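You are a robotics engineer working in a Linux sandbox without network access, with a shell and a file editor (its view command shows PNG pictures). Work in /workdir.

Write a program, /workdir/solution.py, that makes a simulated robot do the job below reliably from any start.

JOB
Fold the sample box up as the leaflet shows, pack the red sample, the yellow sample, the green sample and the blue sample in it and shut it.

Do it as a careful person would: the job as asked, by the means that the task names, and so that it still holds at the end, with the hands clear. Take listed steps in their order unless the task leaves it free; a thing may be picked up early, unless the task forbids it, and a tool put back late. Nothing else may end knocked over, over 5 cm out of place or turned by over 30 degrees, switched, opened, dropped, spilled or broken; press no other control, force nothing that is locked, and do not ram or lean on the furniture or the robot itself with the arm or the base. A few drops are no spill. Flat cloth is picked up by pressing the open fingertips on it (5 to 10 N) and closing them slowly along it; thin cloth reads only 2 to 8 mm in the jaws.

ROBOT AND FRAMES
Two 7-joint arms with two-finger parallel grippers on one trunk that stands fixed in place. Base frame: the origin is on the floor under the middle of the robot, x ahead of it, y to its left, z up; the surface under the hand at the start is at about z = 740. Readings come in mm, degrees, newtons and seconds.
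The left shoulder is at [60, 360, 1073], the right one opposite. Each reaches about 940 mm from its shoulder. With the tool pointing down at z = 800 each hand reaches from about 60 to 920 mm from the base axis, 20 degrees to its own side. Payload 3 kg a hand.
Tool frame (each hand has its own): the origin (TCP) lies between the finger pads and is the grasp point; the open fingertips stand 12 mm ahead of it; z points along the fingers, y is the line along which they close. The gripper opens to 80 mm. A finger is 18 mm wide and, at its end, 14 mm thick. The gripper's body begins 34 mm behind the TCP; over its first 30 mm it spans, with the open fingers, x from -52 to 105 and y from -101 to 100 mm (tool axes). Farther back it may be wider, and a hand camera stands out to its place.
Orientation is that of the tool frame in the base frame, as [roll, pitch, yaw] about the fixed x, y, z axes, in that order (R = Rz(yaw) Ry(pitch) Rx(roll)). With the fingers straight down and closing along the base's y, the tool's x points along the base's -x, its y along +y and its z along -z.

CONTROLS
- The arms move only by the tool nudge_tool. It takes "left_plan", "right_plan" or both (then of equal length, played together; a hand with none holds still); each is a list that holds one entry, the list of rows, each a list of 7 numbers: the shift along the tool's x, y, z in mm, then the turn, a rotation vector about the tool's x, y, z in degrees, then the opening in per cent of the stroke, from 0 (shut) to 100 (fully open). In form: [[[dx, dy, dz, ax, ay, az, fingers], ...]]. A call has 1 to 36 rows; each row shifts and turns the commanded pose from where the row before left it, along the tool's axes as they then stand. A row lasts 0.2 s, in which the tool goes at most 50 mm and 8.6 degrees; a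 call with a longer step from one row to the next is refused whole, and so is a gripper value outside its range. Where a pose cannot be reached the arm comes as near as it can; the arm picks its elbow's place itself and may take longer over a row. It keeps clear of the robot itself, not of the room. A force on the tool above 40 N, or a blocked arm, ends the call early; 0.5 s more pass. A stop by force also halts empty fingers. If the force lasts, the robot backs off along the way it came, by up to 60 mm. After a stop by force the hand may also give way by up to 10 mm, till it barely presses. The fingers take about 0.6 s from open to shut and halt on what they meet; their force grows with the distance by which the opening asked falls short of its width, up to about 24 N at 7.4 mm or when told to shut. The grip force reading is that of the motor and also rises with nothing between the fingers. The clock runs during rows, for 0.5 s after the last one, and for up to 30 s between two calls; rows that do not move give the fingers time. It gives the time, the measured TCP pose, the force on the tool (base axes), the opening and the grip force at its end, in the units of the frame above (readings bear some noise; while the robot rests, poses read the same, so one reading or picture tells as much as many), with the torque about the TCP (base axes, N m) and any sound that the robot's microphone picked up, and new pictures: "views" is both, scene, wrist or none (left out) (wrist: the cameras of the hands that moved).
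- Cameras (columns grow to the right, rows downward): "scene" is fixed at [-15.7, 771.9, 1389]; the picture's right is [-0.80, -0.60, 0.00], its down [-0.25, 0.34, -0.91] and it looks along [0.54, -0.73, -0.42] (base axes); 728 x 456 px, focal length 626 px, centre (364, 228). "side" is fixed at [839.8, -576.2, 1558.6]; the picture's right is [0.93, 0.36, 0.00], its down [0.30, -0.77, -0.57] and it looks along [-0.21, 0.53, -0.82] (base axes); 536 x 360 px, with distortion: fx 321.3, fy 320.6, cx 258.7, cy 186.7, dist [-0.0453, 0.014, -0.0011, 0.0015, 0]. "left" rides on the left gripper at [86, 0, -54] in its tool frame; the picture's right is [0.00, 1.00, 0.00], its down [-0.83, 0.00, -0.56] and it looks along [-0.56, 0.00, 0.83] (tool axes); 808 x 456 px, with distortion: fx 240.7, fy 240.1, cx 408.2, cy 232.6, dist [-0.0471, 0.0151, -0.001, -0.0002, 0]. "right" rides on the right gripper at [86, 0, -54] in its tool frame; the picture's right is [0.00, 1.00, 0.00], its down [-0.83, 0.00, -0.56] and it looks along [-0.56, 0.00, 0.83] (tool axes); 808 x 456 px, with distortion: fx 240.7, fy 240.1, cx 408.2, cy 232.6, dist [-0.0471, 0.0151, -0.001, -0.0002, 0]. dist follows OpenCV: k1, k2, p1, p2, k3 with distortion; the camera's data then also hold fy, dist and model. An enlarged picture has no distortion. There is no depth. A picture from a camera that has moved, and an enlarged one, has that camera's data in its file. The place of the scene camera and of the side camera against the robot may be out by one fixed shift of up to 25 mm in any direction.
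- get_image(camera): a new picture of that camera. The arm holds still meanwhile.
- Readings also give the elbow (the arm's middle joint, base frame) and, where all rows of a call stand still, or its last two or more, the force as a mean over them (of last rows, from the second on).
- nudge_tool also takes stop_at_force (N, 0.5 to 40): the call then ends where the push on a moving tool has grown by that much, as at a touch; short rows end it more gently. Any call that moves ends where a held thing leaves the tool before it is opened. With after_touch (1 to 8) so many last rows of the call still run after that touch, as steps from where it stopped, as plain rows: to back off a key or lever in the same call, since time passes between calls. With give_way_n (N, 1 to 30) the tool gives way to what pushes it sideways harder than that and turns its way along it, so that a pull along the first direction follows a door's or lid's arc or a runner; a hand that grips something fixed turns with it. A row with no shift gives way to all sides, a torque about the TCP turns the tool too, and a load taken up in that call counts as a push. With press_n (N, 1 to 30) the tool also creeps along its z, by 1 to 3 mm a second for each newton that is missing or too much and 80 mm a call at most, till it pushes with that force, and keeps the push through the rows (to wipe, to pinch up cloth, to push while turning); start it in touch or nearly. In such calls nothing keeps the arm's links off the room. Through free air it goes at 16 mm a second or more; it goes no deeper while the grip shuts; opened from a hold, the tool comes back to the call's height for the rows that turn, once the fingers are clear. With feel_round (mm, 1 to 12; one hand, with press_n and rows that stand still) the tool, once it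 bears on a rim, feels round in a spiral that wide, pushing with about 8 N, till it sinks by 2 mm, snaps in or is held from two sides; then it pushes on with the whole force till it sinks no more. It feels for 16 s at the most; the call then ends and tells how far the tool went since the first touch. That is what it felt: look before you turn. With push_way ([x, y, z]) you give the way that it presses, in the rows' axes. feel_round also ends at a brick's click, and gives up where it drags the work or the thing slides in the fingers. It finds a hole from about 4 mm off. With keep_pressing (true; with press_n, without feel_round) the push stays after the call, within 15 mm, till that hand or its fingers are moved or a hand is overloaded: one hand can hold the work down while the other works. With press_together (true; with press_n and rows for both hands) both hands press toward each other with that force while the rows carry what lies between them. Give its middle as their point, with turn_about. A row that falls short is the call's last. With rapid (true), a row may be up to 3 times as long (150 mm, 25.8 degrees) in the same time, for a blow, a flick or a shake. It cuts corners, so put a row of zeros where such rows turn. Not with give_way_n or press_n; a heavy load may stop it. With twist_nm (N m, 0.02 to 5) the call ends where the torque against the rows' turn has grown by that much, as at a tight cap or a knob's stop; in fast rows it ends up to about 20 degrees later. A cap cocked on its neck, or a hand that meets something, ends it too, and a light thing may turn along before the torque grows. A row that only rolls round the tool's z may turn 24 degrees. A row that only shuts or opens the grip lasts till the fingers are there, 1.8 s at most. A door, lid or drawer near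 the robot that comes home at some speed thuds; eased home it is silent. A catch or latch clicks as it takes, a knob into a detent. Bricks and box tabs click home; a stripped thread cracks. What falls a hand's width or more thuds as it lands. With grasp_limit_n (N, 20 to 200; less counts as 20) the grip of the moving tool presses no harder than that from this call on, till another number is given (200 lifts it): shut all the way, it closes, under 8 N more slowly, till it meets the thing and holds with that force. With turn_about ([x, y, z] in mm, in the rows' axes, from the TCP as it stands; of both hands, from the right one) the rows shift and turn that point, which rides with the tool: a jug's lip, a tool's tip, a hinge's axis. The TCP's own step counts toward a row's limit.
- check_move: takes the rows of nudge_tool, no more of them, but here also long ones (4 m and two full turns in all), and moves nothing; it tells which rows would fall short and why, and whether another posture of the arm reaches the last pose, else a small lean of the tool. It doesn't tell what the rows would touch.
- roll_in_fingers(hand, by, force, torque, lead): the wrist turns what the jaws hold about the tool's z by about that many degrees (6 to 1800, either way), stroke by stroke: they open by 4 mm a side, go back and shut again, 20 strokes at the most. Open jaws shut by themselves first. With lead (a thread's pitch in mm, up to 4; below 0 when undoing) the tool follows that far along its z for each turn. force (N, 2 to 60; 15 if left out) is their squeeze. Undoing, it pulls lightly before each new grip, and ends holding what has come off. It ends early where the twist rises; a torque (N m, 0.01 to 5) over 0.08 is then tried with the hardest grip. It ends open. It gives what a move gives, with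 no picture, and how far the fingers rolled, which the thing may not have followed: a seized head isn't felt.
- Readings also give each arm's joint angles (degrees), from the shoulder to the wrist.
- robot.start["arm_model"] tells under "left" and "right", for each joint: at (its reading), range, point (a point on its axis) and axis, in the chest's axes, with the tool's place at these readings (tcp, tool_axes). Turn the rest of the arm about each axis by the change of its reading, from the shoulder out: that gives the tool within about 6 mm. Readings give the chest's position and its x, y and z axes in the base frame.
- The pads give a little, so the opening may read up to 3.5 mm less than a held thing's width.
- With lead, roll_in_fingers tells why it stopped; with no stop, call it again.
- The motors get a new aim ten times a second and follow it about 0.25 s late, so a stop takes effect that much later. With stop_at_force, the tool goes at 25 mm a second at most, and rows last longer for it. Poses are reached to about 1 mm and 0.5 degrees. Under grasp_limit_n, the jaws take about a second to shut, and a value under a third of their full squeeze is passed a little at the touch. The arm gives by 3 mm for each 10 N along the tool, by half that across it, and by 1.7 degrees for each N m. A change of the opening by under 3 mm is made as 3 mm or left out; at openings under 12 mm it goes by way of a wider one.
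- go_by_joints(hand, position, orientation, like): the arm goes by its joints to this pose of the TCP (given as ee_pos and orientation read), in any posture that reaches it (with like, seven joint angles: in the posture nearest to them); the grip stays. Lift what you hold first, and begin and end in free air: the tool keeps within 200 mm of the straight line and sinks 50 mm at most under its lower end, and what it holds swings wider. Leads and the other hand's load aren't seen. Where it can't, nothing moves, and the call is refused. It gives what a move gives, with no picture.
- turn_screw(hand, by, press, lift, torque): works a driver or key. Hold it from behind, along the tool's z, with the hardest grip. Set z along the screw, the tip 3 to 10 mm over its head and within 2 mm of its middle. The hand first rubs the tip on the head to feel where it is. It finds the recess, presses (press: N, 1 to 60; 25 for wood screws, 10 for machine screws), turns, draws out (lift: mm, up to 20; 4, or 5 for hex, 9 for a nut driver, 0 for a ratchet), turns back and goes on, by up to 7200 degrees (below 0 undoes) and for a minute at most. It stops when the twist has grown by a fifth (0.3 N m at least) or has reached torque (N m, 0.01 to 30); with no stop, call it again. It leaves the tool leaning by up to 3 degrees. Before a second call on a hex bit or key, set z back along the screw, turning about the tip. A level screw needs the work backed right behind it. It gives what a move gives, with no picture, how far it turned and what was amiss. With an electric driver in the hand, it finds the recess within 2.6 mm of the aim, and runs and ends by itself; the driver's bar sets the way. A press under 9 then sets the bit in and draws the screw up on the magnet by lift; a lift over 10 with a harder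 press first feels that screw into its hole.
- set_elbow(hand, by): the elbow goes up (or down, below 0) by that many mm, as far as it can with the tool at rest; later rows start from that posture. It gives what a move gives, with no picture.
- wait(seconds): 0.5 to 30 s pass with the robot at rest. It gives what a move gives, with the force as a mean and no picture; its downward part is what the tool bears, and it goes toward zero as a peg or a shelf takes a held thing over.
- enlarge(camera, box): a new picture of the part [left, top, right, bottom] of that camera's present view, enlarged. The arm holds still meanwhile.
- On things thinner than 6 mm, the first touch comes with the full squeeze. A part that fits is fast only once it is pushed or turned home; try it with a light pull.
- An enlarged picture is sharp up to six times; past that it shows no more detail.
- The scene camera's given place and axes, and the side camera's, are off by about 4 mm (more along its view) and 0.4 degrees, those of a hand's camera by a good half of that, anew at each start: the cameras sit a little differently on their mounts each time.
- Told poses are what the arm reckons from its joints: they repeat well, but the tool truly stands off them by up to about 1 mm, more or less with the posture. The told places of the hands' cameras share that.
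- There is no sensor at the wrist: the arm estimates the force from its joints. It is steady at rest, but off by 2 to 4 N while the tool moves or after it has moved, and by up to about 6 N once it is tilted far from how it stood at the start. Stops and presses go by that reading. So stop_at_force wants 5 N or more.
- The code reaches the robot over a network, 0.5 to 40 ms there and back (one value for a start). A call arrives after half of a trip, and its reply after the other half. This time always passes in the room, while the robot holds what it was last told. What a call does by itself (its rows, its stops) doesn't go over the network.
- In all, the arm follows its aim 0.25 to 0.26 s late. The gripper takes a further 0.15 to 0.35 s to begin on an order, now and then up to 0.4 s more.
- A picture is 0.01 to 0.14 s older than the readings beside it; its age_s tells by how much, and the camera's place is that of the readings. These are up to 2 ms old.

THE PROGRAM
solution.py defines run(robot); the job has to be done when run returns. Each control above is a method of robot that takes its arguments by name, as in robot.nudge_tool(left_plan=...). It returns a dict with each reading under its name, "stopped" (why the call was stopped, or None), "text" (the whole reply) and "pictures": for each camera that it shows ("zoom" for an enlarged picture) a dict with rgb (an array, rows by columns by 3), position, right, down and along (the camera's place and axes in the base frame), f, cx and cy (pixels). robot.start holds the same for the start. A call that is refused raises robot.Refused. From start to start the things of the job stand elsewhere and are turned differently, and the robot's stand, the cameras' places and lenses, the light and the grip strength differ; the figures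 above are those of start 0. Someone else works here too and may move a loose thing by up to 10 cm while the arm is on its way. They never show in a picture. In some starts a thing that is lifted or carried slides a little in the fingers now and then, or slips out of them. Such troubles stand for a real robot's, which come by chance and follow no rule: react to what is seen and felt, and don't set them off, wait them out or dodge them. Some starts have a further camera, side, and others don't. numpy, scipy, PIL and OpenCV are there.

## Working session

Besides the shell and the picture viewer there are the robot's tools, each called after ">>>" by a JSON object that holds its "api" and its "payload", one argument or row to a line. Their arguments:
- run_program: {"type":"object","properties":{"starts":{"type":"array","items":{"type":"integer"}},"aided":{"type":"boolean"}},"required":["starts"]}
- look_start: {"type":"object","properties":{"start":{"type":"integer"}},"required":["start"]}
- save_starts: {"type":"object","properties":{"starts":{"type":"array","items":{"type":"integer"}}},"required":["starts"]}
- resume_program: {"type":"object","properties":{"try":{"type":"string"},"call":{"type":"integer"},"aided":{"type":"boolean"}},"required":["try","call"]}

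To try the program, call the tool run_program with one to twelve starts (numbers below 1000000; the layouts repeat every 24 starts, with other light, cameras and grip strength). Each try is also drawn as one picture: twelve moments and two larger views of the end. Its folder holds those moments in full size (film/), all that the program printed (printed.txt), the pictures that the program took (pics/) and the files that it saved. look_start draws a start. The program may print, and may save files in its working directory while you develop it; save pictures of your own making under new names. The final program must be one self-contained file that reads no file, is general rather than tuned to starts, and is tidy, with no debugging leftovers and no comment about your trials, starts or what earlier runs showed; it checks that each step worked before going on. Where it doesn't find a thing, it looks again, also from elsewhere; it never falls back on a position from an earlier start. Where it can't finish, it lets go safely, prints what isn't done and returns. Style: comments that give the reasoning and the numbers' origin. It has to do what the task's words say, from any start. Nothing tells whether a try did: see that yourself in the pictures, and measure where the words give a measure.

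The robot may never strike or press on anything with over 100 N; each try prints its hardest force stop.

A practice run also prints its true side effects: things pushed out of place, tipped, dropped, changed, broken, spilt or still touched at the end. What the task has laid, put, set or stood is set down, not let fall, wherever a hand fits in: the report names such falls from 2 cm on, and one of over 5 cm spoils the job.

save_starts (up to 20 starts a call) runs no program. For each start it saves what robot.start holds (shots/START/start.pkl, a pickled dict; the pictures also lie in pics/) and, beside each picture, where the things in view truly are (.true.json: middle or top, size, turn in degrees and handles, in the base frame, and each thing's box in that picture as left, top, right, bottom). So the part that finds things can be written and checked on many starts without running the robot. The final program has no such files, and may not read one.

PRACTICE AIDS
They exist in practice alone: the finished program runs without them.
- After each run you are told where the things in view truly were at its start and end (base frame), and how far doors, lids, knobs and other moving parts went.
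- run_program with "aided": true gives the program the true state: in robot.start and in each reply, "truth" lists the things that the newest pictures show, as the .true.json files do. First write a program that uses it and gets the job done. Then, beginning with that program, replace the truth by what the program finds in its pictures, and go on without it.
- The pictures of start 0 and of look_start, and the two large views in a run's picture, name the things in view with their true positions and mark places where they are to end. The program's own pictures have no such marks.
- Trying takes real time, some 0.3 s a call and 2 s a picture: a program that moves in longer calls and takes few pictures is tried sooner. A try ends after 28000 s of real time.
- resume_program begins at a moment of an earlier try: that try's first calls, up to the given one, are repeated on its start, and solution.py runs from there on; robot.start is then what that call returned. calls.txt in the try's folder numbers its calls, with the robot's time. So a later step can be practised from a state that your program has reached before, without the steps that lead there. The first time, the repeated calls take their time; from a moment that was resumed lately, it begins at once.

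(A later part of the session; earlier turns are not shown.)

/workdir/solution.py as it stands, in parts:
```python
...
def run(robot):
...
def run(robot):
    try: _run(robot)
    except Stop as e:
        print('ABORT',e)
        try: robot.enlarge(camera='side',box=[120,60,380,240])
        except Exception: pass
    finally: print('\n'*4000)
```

```bash
cd /workdir; p(){ echo "=== $1"; python3 - "$1" <<'E'
import sys,re
s=open(f'/workdir/runs/{sys.argv[1]}/solution.py').read()
i=s.rfind('\ndef run(robot):',0,s.rfind('_run=run'))
print(s[i:s.rfind('_run=run')])
E
}; for r in 041 042 045 046 051 052 060; do p ${r}_start0; done
```

```text
=== 041_start0

def run(robot):
    g=Rig(robot); V=dict(views='wrist'); R=ori(0); w=38
    f=lambda v,z:((0,v+13.2+w/2,z+12),R,w)
    g.go(left=f(150,72))
    for q in ((110,72),(92,76),(75,76),(62,72),(54,66),(50,60),(48,54),(47,48)):
        g.go(left=f(*q),step=5,**V); g.show(f'{q}','left')
    for v,z,o in ((59,44,88),(56,40,84),(54,35,80),(54,29,77),(56,23,75),(59,18,74),(62,16,74),(65,15,73.5)):
        for i in range(3):
            r=g.go(left=((0,(v+o)/2,z+12),R,o-v),step=3,hold=3,**V)
            if not r['stopped']: break
        g.show(f'{v} {z}','left')
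    g.go(left=(None,None,0),hold=4,**V); g.show('shut','left')
    g.go(left=(None,None,50),hold=3,**V); g.show('open','left'); g.up('left',100,**V); g.show('off','left')

=== 042_start0

def run(robot):
    g=Rig(robot); V=dict(views='wrist'); R=ori(0)
    for v,z,o in ((44,26,76),(34,22,76),(34,16,76),(38,13,75),(44,12,74),(50,11,74),(56,11,73.5),(62,11,73.5),(68,11,73.5)):
        for i in range(3):
            r=g.go(left=((0,(v+o)/2,z+12),R,o-v),step=3,hold=3,**V)
            if not r['stopped']: break
        g.show(f'{v} {z}','left')
    g.go(left=(None,None,0),hold=4,**V); g.show('shut','left')
    g.go(left=(None,None,50),hold=3,**V); g.show('open','left'); g.up('left',100,**V); g.show('off','left')

=== 045_start0

def run(robot):
    g=Rig(robot); V=dict(views='wrist'); R=ori(0); g.g['left']=0; g.dec=1; g.only=('FW','WT','IW')
    g.rel('left',(0,0,-5),step=3,hold=10,**V); g.show('down','left')
    for w in (3,6):
        g.go(left=(None,None,w),hold=10,**V); g.show(f'w{w}','left'); print(g.r['left_gripper_force'],g.r['left_width'],g.r['left_ee_pos'])
    for i in range(3):
        g.rel('left',(0,0,-3),step=3,hold=5,**V); g.show(f'{i}','left')
        if g.F('left')[2]>26: break
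    g.go(left=(None,None,0),hold=10,**V); g.show(f'w0','left')
    g.go(left=(None,None,9),hold=10,**V); g.show(f'w9','left')
    g.go(left=(None,None,50),hold=3,**V); g.show('open','left'); g.up('left',100,**V); g.show('off','left')
    g.wait(20); g.pic('left'); g.show('later','left')

=== 046_start0

def run(robot):
    g=Rig(robot); V=dict(views='wrist'); g.g['left']=0; g.g['right']=80; g.dec=1
    g.only=('FW','WT','IW','NS','FS','NBE','FBE')
    g.hop('left',(0,68,63),ori(0),0,z=90,**V); g.show('above','left')
    for i in range(5):
        g.rel('left',(0,0,-3),step=3,hold=2,**V); g.show(f'{i}','left')
        if g.F('left')[2]>25: break
    g.up('left',100,**V); g.show('off','left')
    g.up('right',150); g.box()
    g.only=('BW','LID','NW','FL','NBE','FBE'); g.dec=0
    g.go(right=((-200,-196,170),ori(90),40))
    holdat(g,'left',0,20,ori(-90),80)
    p,R=wingpose(-1,0,0,r=110)
    g.go(right=(p+150*Z,R,40)); g.show('horiz','right'); print(g.r['right_joint angles'])
    g.go(right=(p,R,40),step=20,**V); g.show('low','right'); print(g.r['right_joint angles'],g.r['right_elbow'])
    g.go(right=(*wingpose(-1,0,0),40),step=10,**V); g.show('in','right')
    g.go(right=(None,None,0),hold=4,**V); g.show('shut','right')
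    b0=0
    for be in (15,45,75,90):
        g.go(right=[wingpose(-1,b,0) for b in np.linspace(b0,be,6)[1:]],step=12,**V); g.show(f'be{be}','right'); b0=be
    print(g.r['right_joint angles'])
    g.wait(8); g.snap()
    g.go(right=[wingpose(-1,b,0) for b in np.linspace(90,60,6)[1:]],step=12,**V); g.show(f'be60','right')
    g.go(right=(None,None,60),hold=4,**V); g.show('open','right')
    g.go(right=wingpose(-1,60,0,r=90),step=15,**V); g.show('out','right')

=== 051_start0

def run(robot):
    g=Rig(robot); V=dict(views='wrist'); g.g['left']=0; g.g['right']=80
    g.only=('BW','LID','NW','FWG','FL','FW')
    tilt_bw(g); g.pic('right'); g.box()
    holdat(g,'left',0,20,ori(-90),80,N=34,z=100); g.pic('right'); g.box(); g.show('',)
    fold(g,'FWG',35,b2=45)

=== 052_start0

def run(robot):
    g=Rig(robot); V=dict(views='wrist'); g.g['left']=80; g.g['right']=60
    g.only=('BW','LID','NW','FWG','FL')
    bend(g,'FWG'); bend(g,'NW'); bend(g,'FL',ga=90,b2=0,lay=True); g.box()
    holdat(g,'left',0,-20,ori(-90),80,N=48,z=60); g.pic('right'); g.box()
    flatten(g,'FL'); g.box(); flatten(g,'NW'); g.box(); flatten(g,'FWG')

=== 060_start0

def run(robot):
    g=Rig(robot); V=dict(views='wrist'); g.g['left']=50; g.g['right']=80
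    g.only=('BW','LID','NW','FWG','FL'); g.dec=1
    shut3(g,73)
```

```bash
cd /workdir; for r in 033 034 035 036 041 045 046; do echo == $r; grep -v '^\s*$' runs/${r}_start0/printed.txt | grep -v '^   J'| cut -c1-150 | head -${N:-26}; done
```

```text
== 033
#5 hold l(-21,45,16) F(-2,2,12) w80 NS74 FS81 NFE1 FFE-1 FBE-1 |606,-167,0 y177 t0
#6 130 r(85,-45,42) F(2,-3,1) w0 NS74 FS129 NFE1 FFE-1 FBE-1 |606,-167,0 y177 t0
#7 over r(78,-45,35) F(7,-3,12) w0 NS74 FS142 NFE1 FFE-13 FBE-13 |606,-167,0 y177 t0
#8 held r(76,-46,33) F(5,-3,10) w0 NS74 FS146 NFE1 FFE-27 FBE-27 |606,-167,0 y177 t0
#9 off r(129,-46,94) F(0,-3,-2) w0 NS74 FS86 NFE1 FFE-12 FBE-12 |606,-167,0 y177 t0
#15 hold l(23,45,16) F(-4,2,10) w80 NS74 FS86 NFE1 FFE-12 |606,-167,0 y177 t0
#16 130 r(-84,-45,42) F(-2,1,3) w0 NS127 FS86 NFE1 FFE-12 |607,-167,0 y177 t0
#17 over r(-76,-45,33) F(-9,-1,13) w0 NS143 FS86 NFE-17 FFE-12 NBE-17 |607,-167,0 y177 t0
#18 held r(-74,-45,32) F(-6,-1,10) w0 NS148 FS86 NFE-35 FFE-12 NBE-35 |607,-167,0 y178 t0
#19 off r(-130,-45,93) F(2,-1,-1) w0 NS88 FS86 NFE-16 FFE-12 NBE-16 FBE-12 |607,-167,0 y178 t0
#23 hold l(1,145,16) F(-4,2,13) w80 NS88 FS86 NFE-16 FFE-12 NBE-16 |607,-167,1 y178 t0
#25 at r(101,-44,19) F(0,0,-4) w80 NS88 FS86 NFE-16 FFE-12 FBE-12 |607,-167,1 y178 t0
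#26 a-15 r(89,-66,19) F(-0,0,-3) w80 FS86 NFE-16 FFE-12 FBE-12 |607,-167,1 y178 t0
#27 a0 r(80,-68,18) F(0,-0,-1) w80 FS86 NFE-16 FFE-12 FBE1 |607,-167,1 y178 t0
#28 a15 r(70,-67,19) F(1,-1,-3) w80 FS87 NFE-16 FFE-12 FBE17 |607,-167,1 y178 t0
#29 a30 r(61,-63,18) F(1,-1,-2) w80 FS90 NFE-16 FFE-12 FBE30 |607,-167,1 y178 t0
#30 a60 r(46,-50,19) F(1,-1,-1) w80 NS88 FS90 NFE-16 FFE-12 FBE60 |607,-167,1 y178 t0
#31 a90 r(26,-40,18) F(1,-0,-2) w80 NS88 FS89 NFE-16 FFE-12 NBE-16 FBE90 |607,-167,1 y178 t0
#32 a120 r(30,-21,19) F(-1,-1,-2) w80 NS88 FS86 NFE-16 FFE-12 NBE-16 FBE120 |607,-167,1 y178 t0
#33 a140 r(38,-10,18) F(-0,-2,-2) w80 NS88 FS83 NFE-16 FFE-12 NBE-16 FBE140 |607,-167,1 y178 t0
#36 off r(45,-51,90) F(-0,-2,-1) w80 NS88 FS82 NFE-16 FFE-12 NBE-16 FBE82 |607,-167,1 y178 t0
#38 at r(-100,-45,19) F(-2,-2,-1) w80 NS88 NFE-16 FFE-12 NBE-16 |607,-167,1 y178 t0
#39 turned r(-38,-11,19) F(2,-2,-1) w80 NS86 FS82 NFE-16 FFE-12 NBE138 FBE82 |607,-167,1 y178 t0
#42 off r(-47,-50,90) F(-1,-1,-0) w80 NS86 FS82 NFE-16 FFE-12 NBE81 FBE82 |607,-167,1 y178 t0
#46 hold r(1,-150,15) F(-4,-4,13) w80 NBE81 FBE82 |607,-167,1 y178 t0
  TXT ['left hand out of reach, approached as far as the arm can: row 10 (row 10: the arm is stretched; short by 6.0 mm and 2.0 degrees)']
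== 034
#2 at l(97,63,18) F(-0,2,-1) w80 FS82 FFE-12 NBE81 FBE82 |607,-167,1 y178 t0
#3 turned l(44,6,19) F(-0,1,-0) w80 FS82 FFE148 NBE81 FBE82 |607,-167,1 y178 t0
#6 off l(47,50,89) F(0,-1,-2) w80 FS82 FFE80 NBE81 FBE82 |607,-167,1 y178 t0
#8 at l(-100,62,18) F(-0,1,-0) w80 NS86 NFE-16 NBE81 FBE82 |607,-167,1 y178 t0
#9 turned l(-44,7,19) F(0,2,-1) w80 NS84 NFE151 NBE81 FBE82 |608,-167,1 y178 t0
#12 off l(-47,51,89) F(-1,1,-3) w80 NS84 NFE82 NBE81 FBE82 |608,-167,1 y178 t0
#18 hold r(1,-5,15) F(-6,-2,19) w80 NS84 FS82 NFE82 FFE80 NBE81 FBE82 |608,-167,0 y177 t0
#20 down l(50,188,12) F(-1,1,1) w0 NS84 FS82 NFE82 FFE80 NBE81 FBE82 |608,-167,0 y178 t0
#21 push l(51,182,12) F(0,12,2) w0 NS84 FS82 NFE82 FFE80 NBE81 FBE82 |609,-167,0 y177 t0
  TXT ["left hand out of reach, approached as far as the arm can: row 31 (row 31: the arm would meet the robot's body; short by 0.0 mm and 0.0 degrees
#22 arc l(51,127,82) F(-1,12,-5) w0 r(1,-7,15) F(-4,-7,20) w80 NS84 FS82 NFE82 FFE80 NBE81 FBE82 WT9 IW-1 |609,-168,0 y177 t0
#23 off l(50,192,90) F(-0,0,-1) w0 NS84 FS82 NFE82 FFE80 NBE81 FBE82 WT9 IW-1 |609,-168,0 y177 t0
#27 hold r(1,-125,15) F(-2,-4,13) w79 FFE80 NBE81 FBE82 WT9 IW-1 |609,-167,1 y177 t0
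#30 11 22 l(1,189,39) F(-2,2,-2) w34 FFE80 NBE81 FBE82 WT9 IW-1 |609,-167,1 y177 t0
#31 22 40 l(-0,170,65) F(-1,-0,-2) w34 FFE80 NBE81 FBE82 WT9 IW-1 |609,-167,1 y177 t0
#32 32 50 l(0,150,77) F(-0,1,0) w34 NFE82 FFE80 NBE81 FBE82 WT9 IW-1 |609,-167,1 y177 t0
#33 45 55 l(0,130,85) F(-0,1,-2) w34 NFE82 FFE80 NBE81 FBE82 WT9 IW-1 |609,-167,1 y177 t0
#34 60 58 l(-0,108,89) F(1,1,-2) w34 NFE82 FFE80 NBE81 FBE82 WT9 IW-1 |609,-167,1 y177 t0
#35 75 60 l(0,88,87) F(-1,0,-4) w34 NFE82 FFE80 NBE81 FBE82 WT9 IW-1 |609,-167,1 y177 t0
#36 84 64 l(1,74,82) F(0,1,-3) w34 NFE82 FFE80 NBE81 FBE82 WT9 IW-1 |609,-167,1 y177 t0
#37 85 78 l(0,69,73) F(1,0,-2) w34 NFE82 FFE80 NBE81 FBE82 WT9 IW-1 |609,-167,1 y177 t0
#38 86 93 l(1,65,62) F(0,1,0) w34 NFE82 FFE80 NBE81 FBE82 WT9 IW-1 |609,-167,1 y177 t0
#39 105 l(1,59,55) F(1,2,-0) w31 NS84 NFE82 FFE80 NBE81 FBE82 WT9 IW-1 |609,-167,1 y177 t0
#40 120 l(1,60,47) F(1,2,1) w31 FS82 NFE82 FFE80 NBE81 FBE82 WT9 IW-1 |609,-167,1 y177 t0
#41 135 l(1,61,40) F(1,1,0) w28 NS84 NFE82 FFE80 NBE81 FBE82 WT9 IW-1 |609,-167,1 y177 t0
#42 150 l(0,63,35) F(1,1,0) w23 NS84 NFE82 FFE80 NBE81 FBE82 WT9 IW-1 |609,-167,1 y177 t0
== 035
#1 hold r(-0,-150,15) F(-5,-3,22) w80 NS84 NFE82 NBE81 FBE82 |608,-167,1 y178 t0
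#3 down l(-1,186,12) F(-1,0,-0) w0 NBE81 FBE82 |608,-167,1 y178 t0
#4 push l(0,179,12) F(-1,11,2) w0 NBE81 FBE82 |608,-167,1 y177 t0
#5 arc l(1,151,57) F(-2,8,5) w0 r(1,-151,15) F(-3,-5,21) w80 NFE82 FFE80 NBE81 FBE82 WT51 IW14 |609,-168,1 y177 t0
#6 off l(-0,209,70) F(1,0,-1) w0 NBE81 FBE82 WT21 IW-1 |609,-168,1 y177 t0
#9 0 28 l(1,194,22) F(-2,5,0) w33 NBE81 FBE82 WT22 IW1 |609,-168,1 y177 t0
#10 11 35 l(1,184,43) F(-1,3,-1) w33 NBE81 FBE82 FW5 WT34 IW5 BW1 |609,-168,1 y177 t1
#11 22 45 l(1,167,62) F(-1,4,-1) w33 NBE81 FBE82 FW10 WT46 IW9 BW2 |609,-168,3 y177 t2
#12 32 52 l(1,150,73) F(-1,4,0) w33 NFE82 FFE80 NBE81 FBE82 FW13 WT61 IW11 BW3 |609,-168,5 y177 t3
#13 45 55 l(1,132,84) F(-2,6,-1) w33 NFE82 FFE80 NBE81 FBE82 FW13 WT80 IW11 BW5 LID1 |609,-168,10 y177 t7
#14 60 58 l(1,112,88) F(-0,6,-1) w33 NFE82 FFE80 NBE81 FBE82 FW13 WT108 IW10 BW8 LID4 |609,-169,17 y177 t11
#15 75 60 l(1,89,86) F(2,3,-0) w34 NFE82 FFE80 NBE81 FBE82 FW1 WT56 |609,-168,1 y177 t0
#16 84 64 l(1,76,81) F(-0,2,-1) w34 NFE82 FFE80 NBE81 FBE82 FW1 WT56 |609,-168,1 y177 t0
#17 85 78 l(1,71,73) F(-1,1,-1) w34 NFE82 FFE80 NBE81 FBE82 FW1 WT56 |609,-168,1 y177 t0
#18 86 93 l(1,68,63) F(-2,1,0) w34 NFE82 FFE80 NBE81 FBE82 FW1 WT56 |609,-168,1 y177 t0
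#19 105 l(1,60,56) F(-1,0,-1) w31 NFE82 FFE80 NBE81 FBE82 FW1 WT56 |609,-168,1 y177 t0
#20 120 l(0,59,47) F(-0,0,0) w31 NFE82 FFE80 NBE81 FBE82 FW1 WT56 |609,-168,1 y177 t0
#21 135 l(1,61,41) F(-0,-0,-0) w28 NFE82 FFE80 NBE81 FBE82 FW1 WT56 |609,-168,1 y177 t0
#22 150 l(1,63,35) F(0,-0,-0) w23 NFE82 FFE80 NBE81 FBE82 FW1 WT56 |609,-168,1 y177 t0
#23 165 l(1,66,32) F(-0,-0,-1) w17 NFE82 FFE80 NBE81 FBE82 FW1 WT56 |609,-168,1 y177 t0
#24 178 l(1,70,29) F(0,-0,-1) w11 NFE82 FFE80 NBE81 FBE82 FW1 WT56 |609,-168,1 y177 t0
#25 shut l(0,70,29) F(1,-0,-2) w0 NFE82 FFE80 NBE81 FBE82 FW1 WT56 |609,-168,1 y177 t0
18.6
#26 open l(1,70,29) F(0,1,-2) w24 NFE82 FFE80 NBE81 FBE82 FW1 WT56 |609,-168,1 y177 t0
#27 off l(1,69,99) F(0,2,-1) w24 NFE82 FFE80 NBE81 FBE82 FW1 WT56 |609,-168,1 y177 t0
== 036
#4 hold r(0,-45,15) F(-8,-3,21) w80 NS84 FS82 NFE82 FFE80 NBE81 FBE82 WT21 IW-1 |609,-167,0 y177 t0
#7 0 28 l(0,216,22) F(-1,4,-1) w79 NS84 FS82 NFE82 FFE80 NBE81 FBE82 WT22 |609,-167,0 y177 t0
#8 11 32 l(1,207,42) F(1,3,-2) w80 NS84 FS82 NFE82 FFE80 NBE81 FBE82 FW7 WT33 IW4 |609,-167,0 y177 t0
#9 22 38 l(-0,193,60) F(-1,3,-3) w79 NS84 FS82 NFE82 FFE80 NBE81 FBE82 FW14 WT41 IW7 |610,-167,0 y177 t0
#10 32 45 l(0,177,73) F(0,4,-0) w79 NS84 FS82 NFE82 FFE80 NBE81 FBE82 FW26 WT46 IW9 |610,-167,0 y177 t0
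#11 45 50 l(0,157,85) F(1,4,-1) w79 NS84 FS82 NFE82 FFE80 NBE81 FBE82 FW43 WT44 IW9 |610,-167,0 y177 t0
#12 60 55 l(0,133,91) F(-0,4,0) w79 NS83 FS81 NFE84 FFE82 NBE81 FBE82 FW59 WT46 IW9 |610,-167,0 y177 t0
#13 72 55 l(1,117,91) F(1,3,0) w80 NS83 FS81 NFE86 FFE86 NBE81 FBE82 FW72 WT45 IW9 |610,-167,0 y177 t0
#15 off l(0,202,92) F(0,-0,-3) w80 NS83 FS81 NFE82 FFE80 NBE81 FBE82 FW39 WT23 IW1 |610,-167,0 y178 t0
#19 hold r(1,-125,15) F(-6,-3,16) w80 NBE81 FBE82 FW39 WT23 IW1 |610,-167,1 y178 t0
#21 45 40 l(-0,141,82) F(0,2,0) w33 NFE82 FFE80 NBE81 FBE82 FW50 WT28 IW3 |610,-167,1 y178 t0
#22 52 55 l(0,122,87) F(1,3,-1) w33 NFE84 FFE83 NBE81 FBE82 FW62 WT31 IW3 |610,-167,1 y178 t0
#23 62 65 l(0,103,88) F(1,3,1) w33 NFE86 FFE86 NBE81 FBE82 FW72 WT39 IW6 |610,-167,1 y178 t0
#24 72 70 l(-0,87,84) F(1,1,5) w33 NFE88 FFE88 NBE81 FBE82 FW82 WT43 IW7 |610,-167,0 y178 t0
#25 80 72 l(-0,77,81) F(1,2,5) w33 NFE95 FFE96 NBE81 FBE82 FW90 WT44 IW8 |610,-167,1 y178 t0
#26 85 78 l(-0,71,75) F(-1,5,5) w33 NFE102 FFE99 NBE81 FBE82 FW92 WT50 IW13 |610,-167,0 y178 t0
#27 86 93 l(0,68,66) F(-3,7,6) w33 NFE100 FFE99 NBE81 FBE82 FW92 WT49 IW35 |610,-167,0 y178 t0
#28 105 l(2,61,63) F(-3,10,14) w32 FS83 NFE100 FFE99 NBE81 FBE82 FW92 WT50 IW42 |610,-167,0 y177 t0
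#29 120 l(3,59,57) F(-1,5,14) w33 FS83 NFE98 FFE96 NBE81 FBE82 FW91 WT43 IW64 |610,-167,0 y177 t0
#30 135 l(1,59,45) F(0,0,4) w28 NS85 NFE92 FFE92 NBE81 FBE82 FW90 WT52 IW81 |610,-167,0 y178 t0
#31 STOP l(0,61,40) F(-2,1,0) w25 NS86 NFE90 FFE90 NBE81 FBE82 FW89 WT51 IW95 |610,-167,0 y178 t0
ABORT stopped in row 4 (left hand): the held thing left the tool; the commanded pose is now the measured one
== 041
#2 (110, 72) l(-0,142,84) F(1,3,0) w37 NFE82 FFE80 NBE81 FBE82 FW50 WT29 IW3 |610,-167,1 y178 t0
#3 (92, 76) l(0,125,88) F(1,3,-0) w37 NFE84 FFE83 NBE81 FBE82 FW61 WT30 IW3 |610,-167,1 y178 t0
#4 (75, 76) l(-0,107,89) F(1,3,2) w37 NFE86 FFE85 NBE81 FBE82 FW71 WT36 IW5 |610,-167,1 y178 t0
#5 (62, 72) l(-0,95,86) F(-0,2,4) w37 NFE87 FFE87 NBE81 FBE82 FW77 WT43 IW7 |610,-167,0 y178 t0
#6 (54, 66) l(-0,86,81) F(1,2,5) w37 NFE88 FFE88 NBE81 FBE82 FW81 WT51 IW10 |610,-167,0 y178 t0
#7 (50, 60) l(-0,82,75) F(-1,2,5) w38 NFE88 FFE89 NBE81 FBE82 FW81 WT62 IW11 |610,-167,0 y178 t0
#8 (48, 54) l(-0,79,69) F(-1,2,6) w38 NFE89 FFE90 NBE81 FBE82 FW80 WT72 IW12 |610,-167,0 y178 t0
#9 (47, 48) l(-0,78,63) F(-1,1,5) w38 NFE88 FFE90 NBE81 FBE82 FW80 WT84 IW12 |610,-167,0 y178 t0
#10 59 44 l(-0,73,60) F(-2,3,6) w28 NFE91 FFE91 NBE81 FBE82 FW80 WT92 IW10 |610,-167,0 y178 t0
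#11 56 40 l(0,70,58) F(-5,5,11) w28 NS90 NFE92 FFE92 NBE81 FBE82 FW82 WT95 IW10 |610,-167,0 y178 t0
#12 54 35 l(1,66,56) F(-5,5,15) w24 FS91 NFE94 FFE94 NBE81 FBE82 FW85 WT94 IW14 |610,-167,0 y178 t0
#13 54 29 l(1,64,53) F(-5,5,20) w24 FS92 NFE94 FFE94 NBE81 FBE82 FW87 WT94 IW22 |610,-167,0 y178 t0
#14 56 23 l(1,64,40) F(1,-1,5) w20 FS92 NFE90 FFE90 NBE81 FBE82 FW88 WT92 IW60 |610,-167,0 y178 t0
#15 59 18 l(1,65,38) F(-1,0,9) w18 FS92 NFE90 FFE90 NBE81 FBE82 FW89 WT97 IW61 |610,-167,0 y178 t0
#16 62 16 l(1,65,37) F(-1,-2,12) w18 FS92 NFE90 FFE90 NBE81 FBE82 FW89 WT97 IW61 |610,-167,0 y178 t0
#17 65 15 l(1,65,37) F(0,-3,13) w18 FS92 NFE90 FFE90 NBE81 FBE82 FW89 WT97 IW61 |610,-167,0 y178 t0
#18 shut l(1,65,37) F(0,-3,13) w18 FS92 NFE90 FFE90 NBE81 FBE82 FW89 WT97 IW61 |610,-167,0 y178 t0
#19 open l(0,65,38) F(-1,-0,0) w51 NS90 NFE89 FFE89 NBE81 FBE82 FW86 WT86 IW46 |610,-167,1 y178 t0
#20 off l(-0,69,100) F(-0,-0,-1) w50 NFE86 FFE85 NBE81 FBE82 FW51 WT56 IW34 |610,-167,1 y178 t0
== 045
#1 down l(-1,68,16) F(-5,-3,7) w9 FW89.9 WT71.0 IW109.1 |610,-164,1 y178 t0
#2 w3 l(-1,68,16) F(-0,-1,-1) w9 FW89.9 WT71.3 IW108.9 |610,-164,1 y178 t0
23.9 9.3 [611.3, -96.0, 756.3]
#3 w6 l(-1,68,16) F(0,-1,-2) w9 FW89.9 WT71.3 IW108.8 |610,-164,1 y178 t0
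9.4 9.3 [611.3, -96.1, 756.4]
#4 0 l(-1,68,15) F(-6,2,11) w9 FW89.8 WT77.7 IW102.6 |610,-164,0 y178 t0
#5 1 l(-1,68,15) F(-9,4,16) w9 FW89.7 WT78.3 IW102.1 |611,-164,0 y178 t0
#6 2 l(-0,68,15) F(-11,6,22) w9 FW89.6 WT78.9 IW101.5 |611,-165,0 y178 t0
#7 w0 l(-1,68,15) F(-9,4,21) w9 FW89.7 WT78.9 IW101.5 |611,-165,0 y178 t0
#8 w9 l(-0,68,15) F(-1,0,-1) w9 FW89.6 WT78.7 IW101.7 |611,-165,1 y178 t0
#9 open l(-0,67,15) F(-2,0,-0) w49 FW89.5 WT78.7 IW100.2 |611,-165,0 y178 t0
#10 off l(-1,70,100) F(0,1,0) w49 FW89.5 WT78.7 IW100.2 |611,-165,1 y178 t0
#12 later l(-1,70,100) F(0,1,-0) w49 FW89.5 WT78.7 IW100.2 |611,-165,1 y178 t0
== 046
#2 above l(-0,69,63) F(-1,0,-0) w0 NS90.5 NBE81.1 FBE82.1 FW89.5 WT78.7 IW100.2 |611,-165,1 y178 t0
#3 0 l(-0,69,61) F(-1,-0,2) w0 NS90.5 NBE81.1 FBE82.1 FW89.5 WT80.1 IW98.9 |611,-165,1 y178 t0
  SOUND ['heard: click, click']
#4 1 l(-0,68,61) F(-2,1,8) w0 NS90.5 NBE81.1 FBE82.1 FW89.7 WT80.6 IW98.4 |611,-165,1 y178 t0
#5 2 l(-0,68,61) F(-4,1,12) w0 NS90.5 NBE81.1 FBE82.1 FW90.6 WT80.7 IW98.3 |611,-165,0 y178 t0
#6 3 l(-0,67,60) F(-6,2,18) w0 NS90.5 NBE81.1 FBE82.1 FW90.6 WT84.8 IW94.2 |611,-165,0 y178 t0
#7 4 l(-0,67,60) F(-7,3,21) w0 NS90.5 NBE81.1 FBE82.1 FW90.6 WT86.7 IW92.4 |611,-165,0 y178 t0
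#8 off l(-1,68,100) F(-0,0,-1) w0 NBE81.1 FBE82.1 FW89.3 WT86.7 IW92.3 |610,-164,1 y178 t0
#13 hold l(1,20,15) F(-0,5,11) w80 NBE81 FBE82 |611,-165,0 y178 t0
  TXT ["right hand out of reach, approached as far as the arm can: row 7 (row 7: the arm would meet the robot's body; short by 1.0 mm and 7.0 degrees)
ABORT off right 4 44
```

```bash
cd /workdir; for r in 051 052 059 060; do echo == $r; grep -v '^\s*$' runs/${r}_start0/printed.txt | cut -c1-130 | head -${N:-44}; done; python3 - <<'E'
s=open(f'/workdir/runs/059_start0/solution.py').read()
i=s.rfind('\ndef run(robot):',0,s.rfind('_run=run'))
print(s[i:s.rfind('_run=run')])
E
```

```text
== 051
#3 pinched l(-20,68,39) F(-1,1,1) w10 FW90 |611,-165,1 y178 t0
#4 tilted l(-20,78,39) F(0,1,-1) w10 FW89 BW-1 |611,-162,18 y179 t14
   J [-36.8, 31.9, 20.3, 114.3, 35.1, 53.6, -42.1]
#7 under r(20,-241,95) F(2,-0,-0) w60 FW89 |611,-162,18 y179 t14
#8 hooked r(20,-222,131) F(1,1,-1) w60 FW90 LID5 |611,-162,19 y179 t15
#9 flat l(-20,69,40) F(1,1,-0) w10 FW90 LID15 FL2 |611,-166,4 y178 t3
#11 60 r(19,-154,197) F(1,-2,-2) w60 FW90 LID23 FL2 |611,-166,3 y178 t2
#12 90 r(19,-56,222) F(-0,-3,-1) w60 FW90 LID22 FL2 |611,-166,3 y178 t2
#13 99 r(19,-25,221) F(1,-3,0) w60 FW90 BW83 LID21 FL2 |611,-166,2 y178 t1
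   J [-21.8, 17.1, 31.8, 120.9, 44.5, 46.1, -22.1]
#16 45 r(19,-194,166) F(-0,-2,-1) w60 FW90 LID8 FL2 |611,-165,0 y178 t0
#17 out r(20,-243,252) F(0,-1,-3) w60 FW90 BW42 FL2 |611,-165,0 y178 t0
#23 hold l(2,19,15) F(-4,7,20) w80 FW89 BW42 FL2 |611,-166,0 y178 t0
#24  FW89 BW42 FL2 |611,-166,0 y178 t0
   J [-22.8, 48.6, 26.0, 77.2, 11.7, 80.2, -58.6]
#28 in r(114,-180,110) F(0,0,-1) w80 FW89 BW42 |612,-166,0 y178 t0
#29 shut r(114,-179,108) F(1,1,-0) w3 FW89 BW35 FWG44 |613,-166,0 y179 t0
   J [-23.8, 53.3, 24.1, 75.8, 10.2, 78.1, -62.0]
#30 92 r(87,-152,134) F(6,-1,-2) w3 FW89 LID1 FL1 FWG92 |612,-168,0 y178 t0
   J [-26.6, 32.6, 29.3, 110.0, -1.1, 39.6, -90.6]
#31 opened r(75,-151,135) F(4,-1,1) w25 FW89 BW44 LID8 FL1 FWG84 |609,-169,0 y177 t0
#32 down r(70,-210,39) F(1,-3,1) w26 FW89 LID6 FL1 FWG89 |609,-169,0 y177 t0
   J [-24.6, 40.6, 21.5, 110.9, -7.5, 31.8, -89.4]
#33 135 r(61,-212,35) F(6,-4,1) w27 FW89 LID6 FL1 FWG95 |608,-168,0 y175 t0
#34 top r(53,-212,25) F(9,-6,0) w27 FW89 FL1 FWG105 |607,-167,0 y174 t0
#36 back r(77,-209,41) F(-2,-2,-1) w25 FW89 LID4 FL1 FWG62 |607,-167,0 y174 t0
#38 off r(76,-209,150) F(0,-2,-1) w60 FW89 BW6 FWG62 |607,-167,0 y174 t0
== 052
   J [-22.7, 48.9, 26.0, 76.8, 11.7, 80.3, -58.4]
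#4 in r(114,-180,110) F(-0,-0,-1) w80 BW42 |612,-166,0 y178 t0
#5 shut r(114,-179,109) F(-0,0,-0) w3 BW35 FWG44 |613,-166,0 y179 t0
   J [-24.0, 53.2, 24.2, 76.0, 10.4, 78.0, -62.2]
#6 top r(83,-152,135) F(5,-1,-3) w3 LID1 FL1 FWG98 |611,-168,0 y178 t0
   J [-28.2, 31.4, 30.7, 113.4, -1.5, 34.6, -95.4]
#7 opened r(84,-152,135) F(2,-2,-1) w50 BW44 LID6 FL1 FWG57 |611,-168,0 y178 t0
#8 off r(77,-167,192) F(-1,-2,-2) w50 BW42 FL1 FWG50 |611,-168,0 y178 t0
   J [-42.3, -3.0, 46.7, 153.4, 89.5, 29.7, -200.1]
#12 in r(-113,-179,110) F(1,1,-2) w80 BW42 |612,-168,0 y178 t0
#13 shut r(-113,-179,110) F(3,-0,-2) w3 BW35 NW43 |611,-168,0 y177 t0
   J [-73.5, 22.0, 72.5, 150.9, 80.8, 11.2, -207.9]
#14 top r(-82,-151,134) F(-5,-3,-1) w3 BW46 LID3 FL1 NW98 |612,-168,0 y178 t0
   J [-38.2, 10.7, 39.9, 141.7, 14.6, 34.2, -92.4]
#15 opened r(-82,-151,134) F(-3,-2,-1) w51 BW44 LID6 FL1 NW59 |612,-168,0 y178 t0
#16 off r(-77,-167,192) F(-1,0,-3) w50 BW42 FL1 NW48 |612,-168,0 y178 t0
   J [-35.9, 13.7, 34.6, 127.3, 3.2, 41.9, -2.1]
#20 in r(0,-225,139) F(2,-0,-1) w80 BW42 LID6 FL1 |612,-168,0 y178 t0
#21 shut r(-0,-221,137) F(3,6,-2) w3 BW32 LID7 FL39 |611,-168,0 y178 t0
   J [-36.5, 19.8, 31.4, 128.3, 0.7, 35.5, -5.2]
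#22 top r(1,-247,38) F(0,-5,-1) w3 LID3 FL94 |612,-168,0 y178 t0
   J [-15.5, 30.9, 9.2, 125.4, -29.4, 26.1, 21.2]
#24 opened r(1,-247,38) F(-1,-0,-2) w51 BW4 LID5 FL54 |612,-168,0 y178 t0
#25 off r(0,-236,96) F(-0,0,-1) w51 BW6 LID5 FL54 |612,-168,0 y178 t0
#28 hold l(2,-21,15) F(-8,8,28) w80 BW6 LID5 FL54 |613,-169,0 y178 t0
#31 at r(-1,-266,44) F(-1,-1,-0) w51 BW6 LID5 FL54 |613,-169,0 y178 t0
#32 90 r(-0,-223,40) F(0,-7,-2) w52 BW5 LID7 FL77 |613,-169,0 y178 t0
#33 120 r(1,-218,39) F(1,-23,3) w54 LID13 FL80 |614,-167,0 y178 t0
#34 145 r(1,-215,32) F(1,-29,4) w56 LID10 FL83 |615,-163,0 y178 t0
#35 top r(1,-214,24) F(0,-33,4) w56 LID7 FL87 |616,-161,0 y178 t0
#38 off r(-0,-236,120) F(-0,-0,-1) w50 BW4 FL54 |616,-164,0 y178 t0
#40 at r(-104,-180,44) F(2,-2,-0) w50 BW4 LID8 NW48 |616,-165,0 y178 t0
#41 90 r(-61,-181,39) F(-4,-4,-0) w51 LID4 NW96 |616,-165,0 y178 t0
#42 120 r(-47,-181,36) F(-4,-1,-2) w51 LID3 FL54 NW129 |616,-165,0 y178 t0
#43 145 r(-40,-180,30) F(-3,-1,0) w51 FL54 NW145 |616,-165,0 y178 t0
#44 top r(-36,-180,24) F(0,0,2) w50 FL54 NW161 |616,-165,0 y178 t0
#47 off r(-75,-180,120) F(2,-0,-1) w50 BW5 NW96 |616,-165,0 y178 t0
#49 at r(104,-180,44) F(-0,-1,-2) w50 BW5 LID3 FWG50 |616,-166,0 y178 t0
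#50 90 r(59,-180,40) F(4,-2,-1) w51 LID2 FWG98 |616,-166,0 y178 t0
#51 120 r(46,-180,37) F(5,-4,-0) w51 LID2 FL54 FWG128 |616,-166,0 y178 t0
#52 145 r(39,-180,31) F(3,-3,2) w51 FL54 FWG144 |616,-166,0 y178 t0
#53 top r(36,-180,23) F(0,-2,3) w50 FL54 FWG163 |616,-166,0 y178 t0
#56 off r(74,-180,120) F(-0,-1,-2) w50 BW4 FWG98 |616,-166,0 y178 t0
== 059
#2 at r(0,-266,58) F(-0,-0,-2) w50 BW4 LID3 FL54 |616,-166,0 y178 t0
#3 90 r(-0,-225,41) F(-0,-5,-0) w51 LID1 FL91 FWG98 |616,-166,0 y178 t0
#4 120 r(0,-212,38) F(-1,-4,-1) w51 LID1 FL121 NW96 FWG98 |616,-166,0 y178 t0
#5 145 r(0,-204,30) F(-0,-4,1) w51 FL144 NW96 FWG98 |616,-166,0 y178 t0
#6 top r(-0,-209,36) F(1,-3,-0) w51 FL128 NW96 FWG98 |616,-166,0 y178 t0
#9 off r(-0,-237,121) F(-1,1,-1) w50 BW5 LID3 FL73 |615,-166,0 y178 t0
#13 pinched l(-20,69,40) F(-1,0,-1) w10 LID4 FL73 NW96 FWG98 |613,-166,1 y178 t0
#14 tilted l(-20,79,39) F(-1,-1,-1) w10 LID4 FL73 NW96 FWG98 |613,-162,18 y178 t14
   J [-40.3, 31.7, 27.7, 116.3, 32.8, 50.2, -37.8]
#17 under r(20,-193,99) F(-0,-2,-0) w80 BW6 LID6 FL107 NW96 FWG98 |613,-162,17 y178 t13
#18 hooked r(20,-160,147) F(0,-1,-2) w80 BW23 LID8 FL91 NW96 FWG98 |613,-162,17 y178 t13
#19 flat l(-20,67,39) F(1,3,-0) w10 LID12 FL73 NW96 FWG98 |614,-166,1 y178 t0
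#21 97 r(21,-30,192) F(1,-2,-2) w80 LID16 FL73 NW96 FWG98 |614,-167,0 y178 t0
   J [-27.1, 22.4, 37.2, 120.6, 41.1, 41.9, -21.9]
#24 45 r(20,-170,136) F(0,-1,0) w80 LID7 FL73 NW96 FWG98 |614,-167,0 y178 t0
#25 out r(20,-214,233) F(0,-2,-2) w80 BW43 FL73 |614,-167,0 y178 t0
#31 hold l(0,81,57) F(-3,-0,9) w79 LID6.9 FL73.2 |614,-168,0 y178 t0
#35 under r(-0,-202,90) F(1,-1,-1) w0 LID6.9 FL73.2 NW96.3 FWG97.6 |614,-168,1 y178 t0
#36 up r(0,-77,153) F(0,-3,-2) w0 LID12.8 FL73.2 NW96.3 FWG97.6 |614,-168,1 y178 t0
#37 58 r(3,-6,115) F(-2,-19,14) w0 l(4,90,54) F(-1,18,2) w80 BW89.1 LID52.2 FL49.4 NW96.3 FWG97.5 |618,-164,0 y178 t0
#38 lifted l(0,104,68) F(-0,0,-2) w80 BW90.5 LID55.9 FL2.6 NW96.3 FWG97.5 |615,-161,0 y178 t0
#39 69 r(-0,10,94) F(1,-0,3) w0 BW90.5 LID66.3 FL-39.7 NW96.3 FWG97.5 |615,-161,0 y178 t0
#40 touch l(0,90,68) F(-0,2,-1) w80 BW89.6 LID68.1 FL-62.2 NW96.3 FWG97.5 |615,-162,0 y178 t0
#41 tucked l(1,73,63) F(-1,3,3) w80 BW87.5 LID70.9 FL-87.4 NW96.3 FWG97.5 |615,-164,0 y178 t0
#42 75 r(1,13,85) F(1,-0,-0) w0 l(0,73,60) F(-0,0,-2) w80 BW86.7 LID79.2 FL-40.2 NW96.2 FWG97.5 |615,-171,0 y178 t0
#43 81 r(-0,15,76) F(1,-0,-0) w0 l(0,73,60) F(-1,0,-2) w80 BW88.1 LID83.8 FL-47.0 NW96.2 FWG97.5 |614,-172,0 y178 t0
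#44 left off l(-0,101,70) F(-2,-1,-3) w80 BW88.5 LID83.7 FL-18.5 NW96.2 FWG97.5 |614,-172,0 y178 t0
#46 86 r(0,16,68) F(1,-0,-1) w0 BW89.6 LID87.4 FL-18.5 NW96.2 FWG97.5 |614,-173,0 y178 t0
#47 90 r(0,17,64) F(0,-0,6) w0 BW90.4 LID88.7 FL-19.5 NW96.2 FWG97.5 |614,-172,0 y178 t0
#48 93 r(0,17,63) F(-3,-1,14) w0 BW90.3 LID89.5 FL-40.6 NW96.2 FWG97.5 |614,-172,0 y178 t0
#50 rel 92 r(1,16,61) F(-2,-3,7) w0 BW88.8 LID92.1 FL-52.8 NW96.2 FWG97.5 |615,-172,0 y178 t0
#51 rel 88 r(0,17,65) F(-0,-0,-1) w0 BW87.5 LID91.2 FL-18.6 NW96.2 FWG97.5 |614,-171,0 y178 t0
#52 rel 80 r(0,15,77) F(1,-1,0) w0 BW86.4 LID84.5 FL-18.5 NW96.2 FWG97.5 |614,-169,0 y178 t0
#53 off r(0,-35,157) F(-0,-1,-1) w0 BW61.2 LID59.4 FL-18.4 NW96.2 FWG97.5 |615,-158,0 y178 t0
#55 later r(0,-34,156) F(-0,-1,-1) w0 BW61.1 LID59.5 FL-18.4 NW96.2 FWG97.5 |615,-158,0 y178 t0
== 060
#3 hold l(-0,73,63) F(-6,-1,15) w80 LID6.9 FL73.2 |614,-168,0 y178 t0
#7 under r(-1,-203,90) F(1,-1,-1) w0 LID6.9 FL73.2 NW96.3 FWG97.6 |614,-168,0 y178 t0
#8 up r(-1,-77,152) F(3,-1,-3) w0 LID12.8 FL73.2 NW96.3 FWG97.6 |614,-168,1 y178 t0
#9 58 r(-1,2,107) F(-1,-2,-1) w0 l(0,73,63) F(-4,-1,15) w80 BW90.6 LID58.2 FL73.2 NW96.3 FWG97.5 |614,-168,1 y178 t0
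#12 lifted l(-0,109,68) F(-1,-2,-0) w80 BW90.5 LID57.6 FL73.2 NW96.3 FWG97.5 |615,-166,0 y178 t0
#13 69 r(-0,10,92) F(1,-1,1) w0 BW90.5 LID68.8 FL73.2 NW96.3 FWG97.5 |615,-165,0 y178 t0
#14 touch l(-0,90,69) F(-0,1,-2) w80 BW90.2 LID68.7 FL74.6 NW96.3 FWG97.5 |615,-165,0 y178 t0
#15 tucked l(-0,74,62) F(-1,3,-2) w80 BW90.5 LID68.5 FL102.9 NW96.3 FWG97.5 |615,-165,0 y178 t0
#16 75 r(-1,12,84) F(-1,-2,-1) w0 l(0,73,61) F(-2,3,-1) w80 BW90.5 LID74.9 FL105.1 NW96.3 FWG97.5 |614,-166,0 y178 t0
#17 81 r(-0,14,75) F(-0,-2,-0) w0 l(0,73,61) F(-1,2,-2) w80 BW90.2 LID82.0 FL95.5 NW96.3 FWG97.5 |614,-170,0 y178 t0
#18 left off l(-0,102,72) F(-0,0,-2) w80 BW89.5 LID82.9 FL94.5 NW96.3 FWG97.5 |615,-170,1 y178 t0
#20 86 r(-0,16,67) F(0,-1,-0) w0 BW88.3 LID89.3 FL90.1 NW96.2 FWG97.5 |615,-169,0 y178 t0
#21 90 r(-0,16,61) F(1,-0,1) w0 BW88.6 LID92.6 FL87.3 NW96.2 FWG97.5 |615,-169,0 y178 t0
#22 93 r(-1,17,58) F(-1,-0,6) w0 BW88.8 LID94.0 FL85.9 NW96.2 FWG97.5 |615,-169,0 y178 t0
#23 96 r(-1,17,58) F(-5,-1,18) w0 BW88.8 LID94.1 FL85.8 NW96.2 FWG97.5 |615,-169,0 y178 t0
#25 rel 92 r(-1,16,59) F(-0,-1,4) w0 BW88.4 LID94.4 FL85.4 NW96.2 FWG97.5 |615,-169,0 y178 t0
#26 rel 88 r(-0,16,64) F(-0,0,-1) w0 BW88.3 LID94.4 FL85.4 NW96.2 FWG97.5 |615,-169,0 y178 t0
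#27 rel 80 r(0,14,76) F(-0,0,-1) w0 BW88.3 LID94.4 FL85.4 NW96.2 FWG97.5 |615,-169,0 y178 t0
#28 off r(0,-35,156) F(1,-2,-3) w0 BW88.3 LID94.4 FL85.4 NW96.2 FWG97.5 |615,-169,0 y178 t0
#30 later r(0,-35,156) F(1,-2,-3) w0 BW88.3 LID94.4 FL85.4 NW96.2 FWG97.5 |615,-169,0 y178 t0

def run(robot):
    g=Rig(robot); V=dict(views='wrist'); g.g['left']=80; g.g['right']=50
    g.only=('BW','LID','NW','FWG','FL')
    flatten(g,'FL',y1=44,lead=2,top=126); g.up('left',100,**V); g.box()
    tilt2(g); g.pic('left'); g.box(); g.dec=1
    shut3(g,g.angs()['FL'])
```

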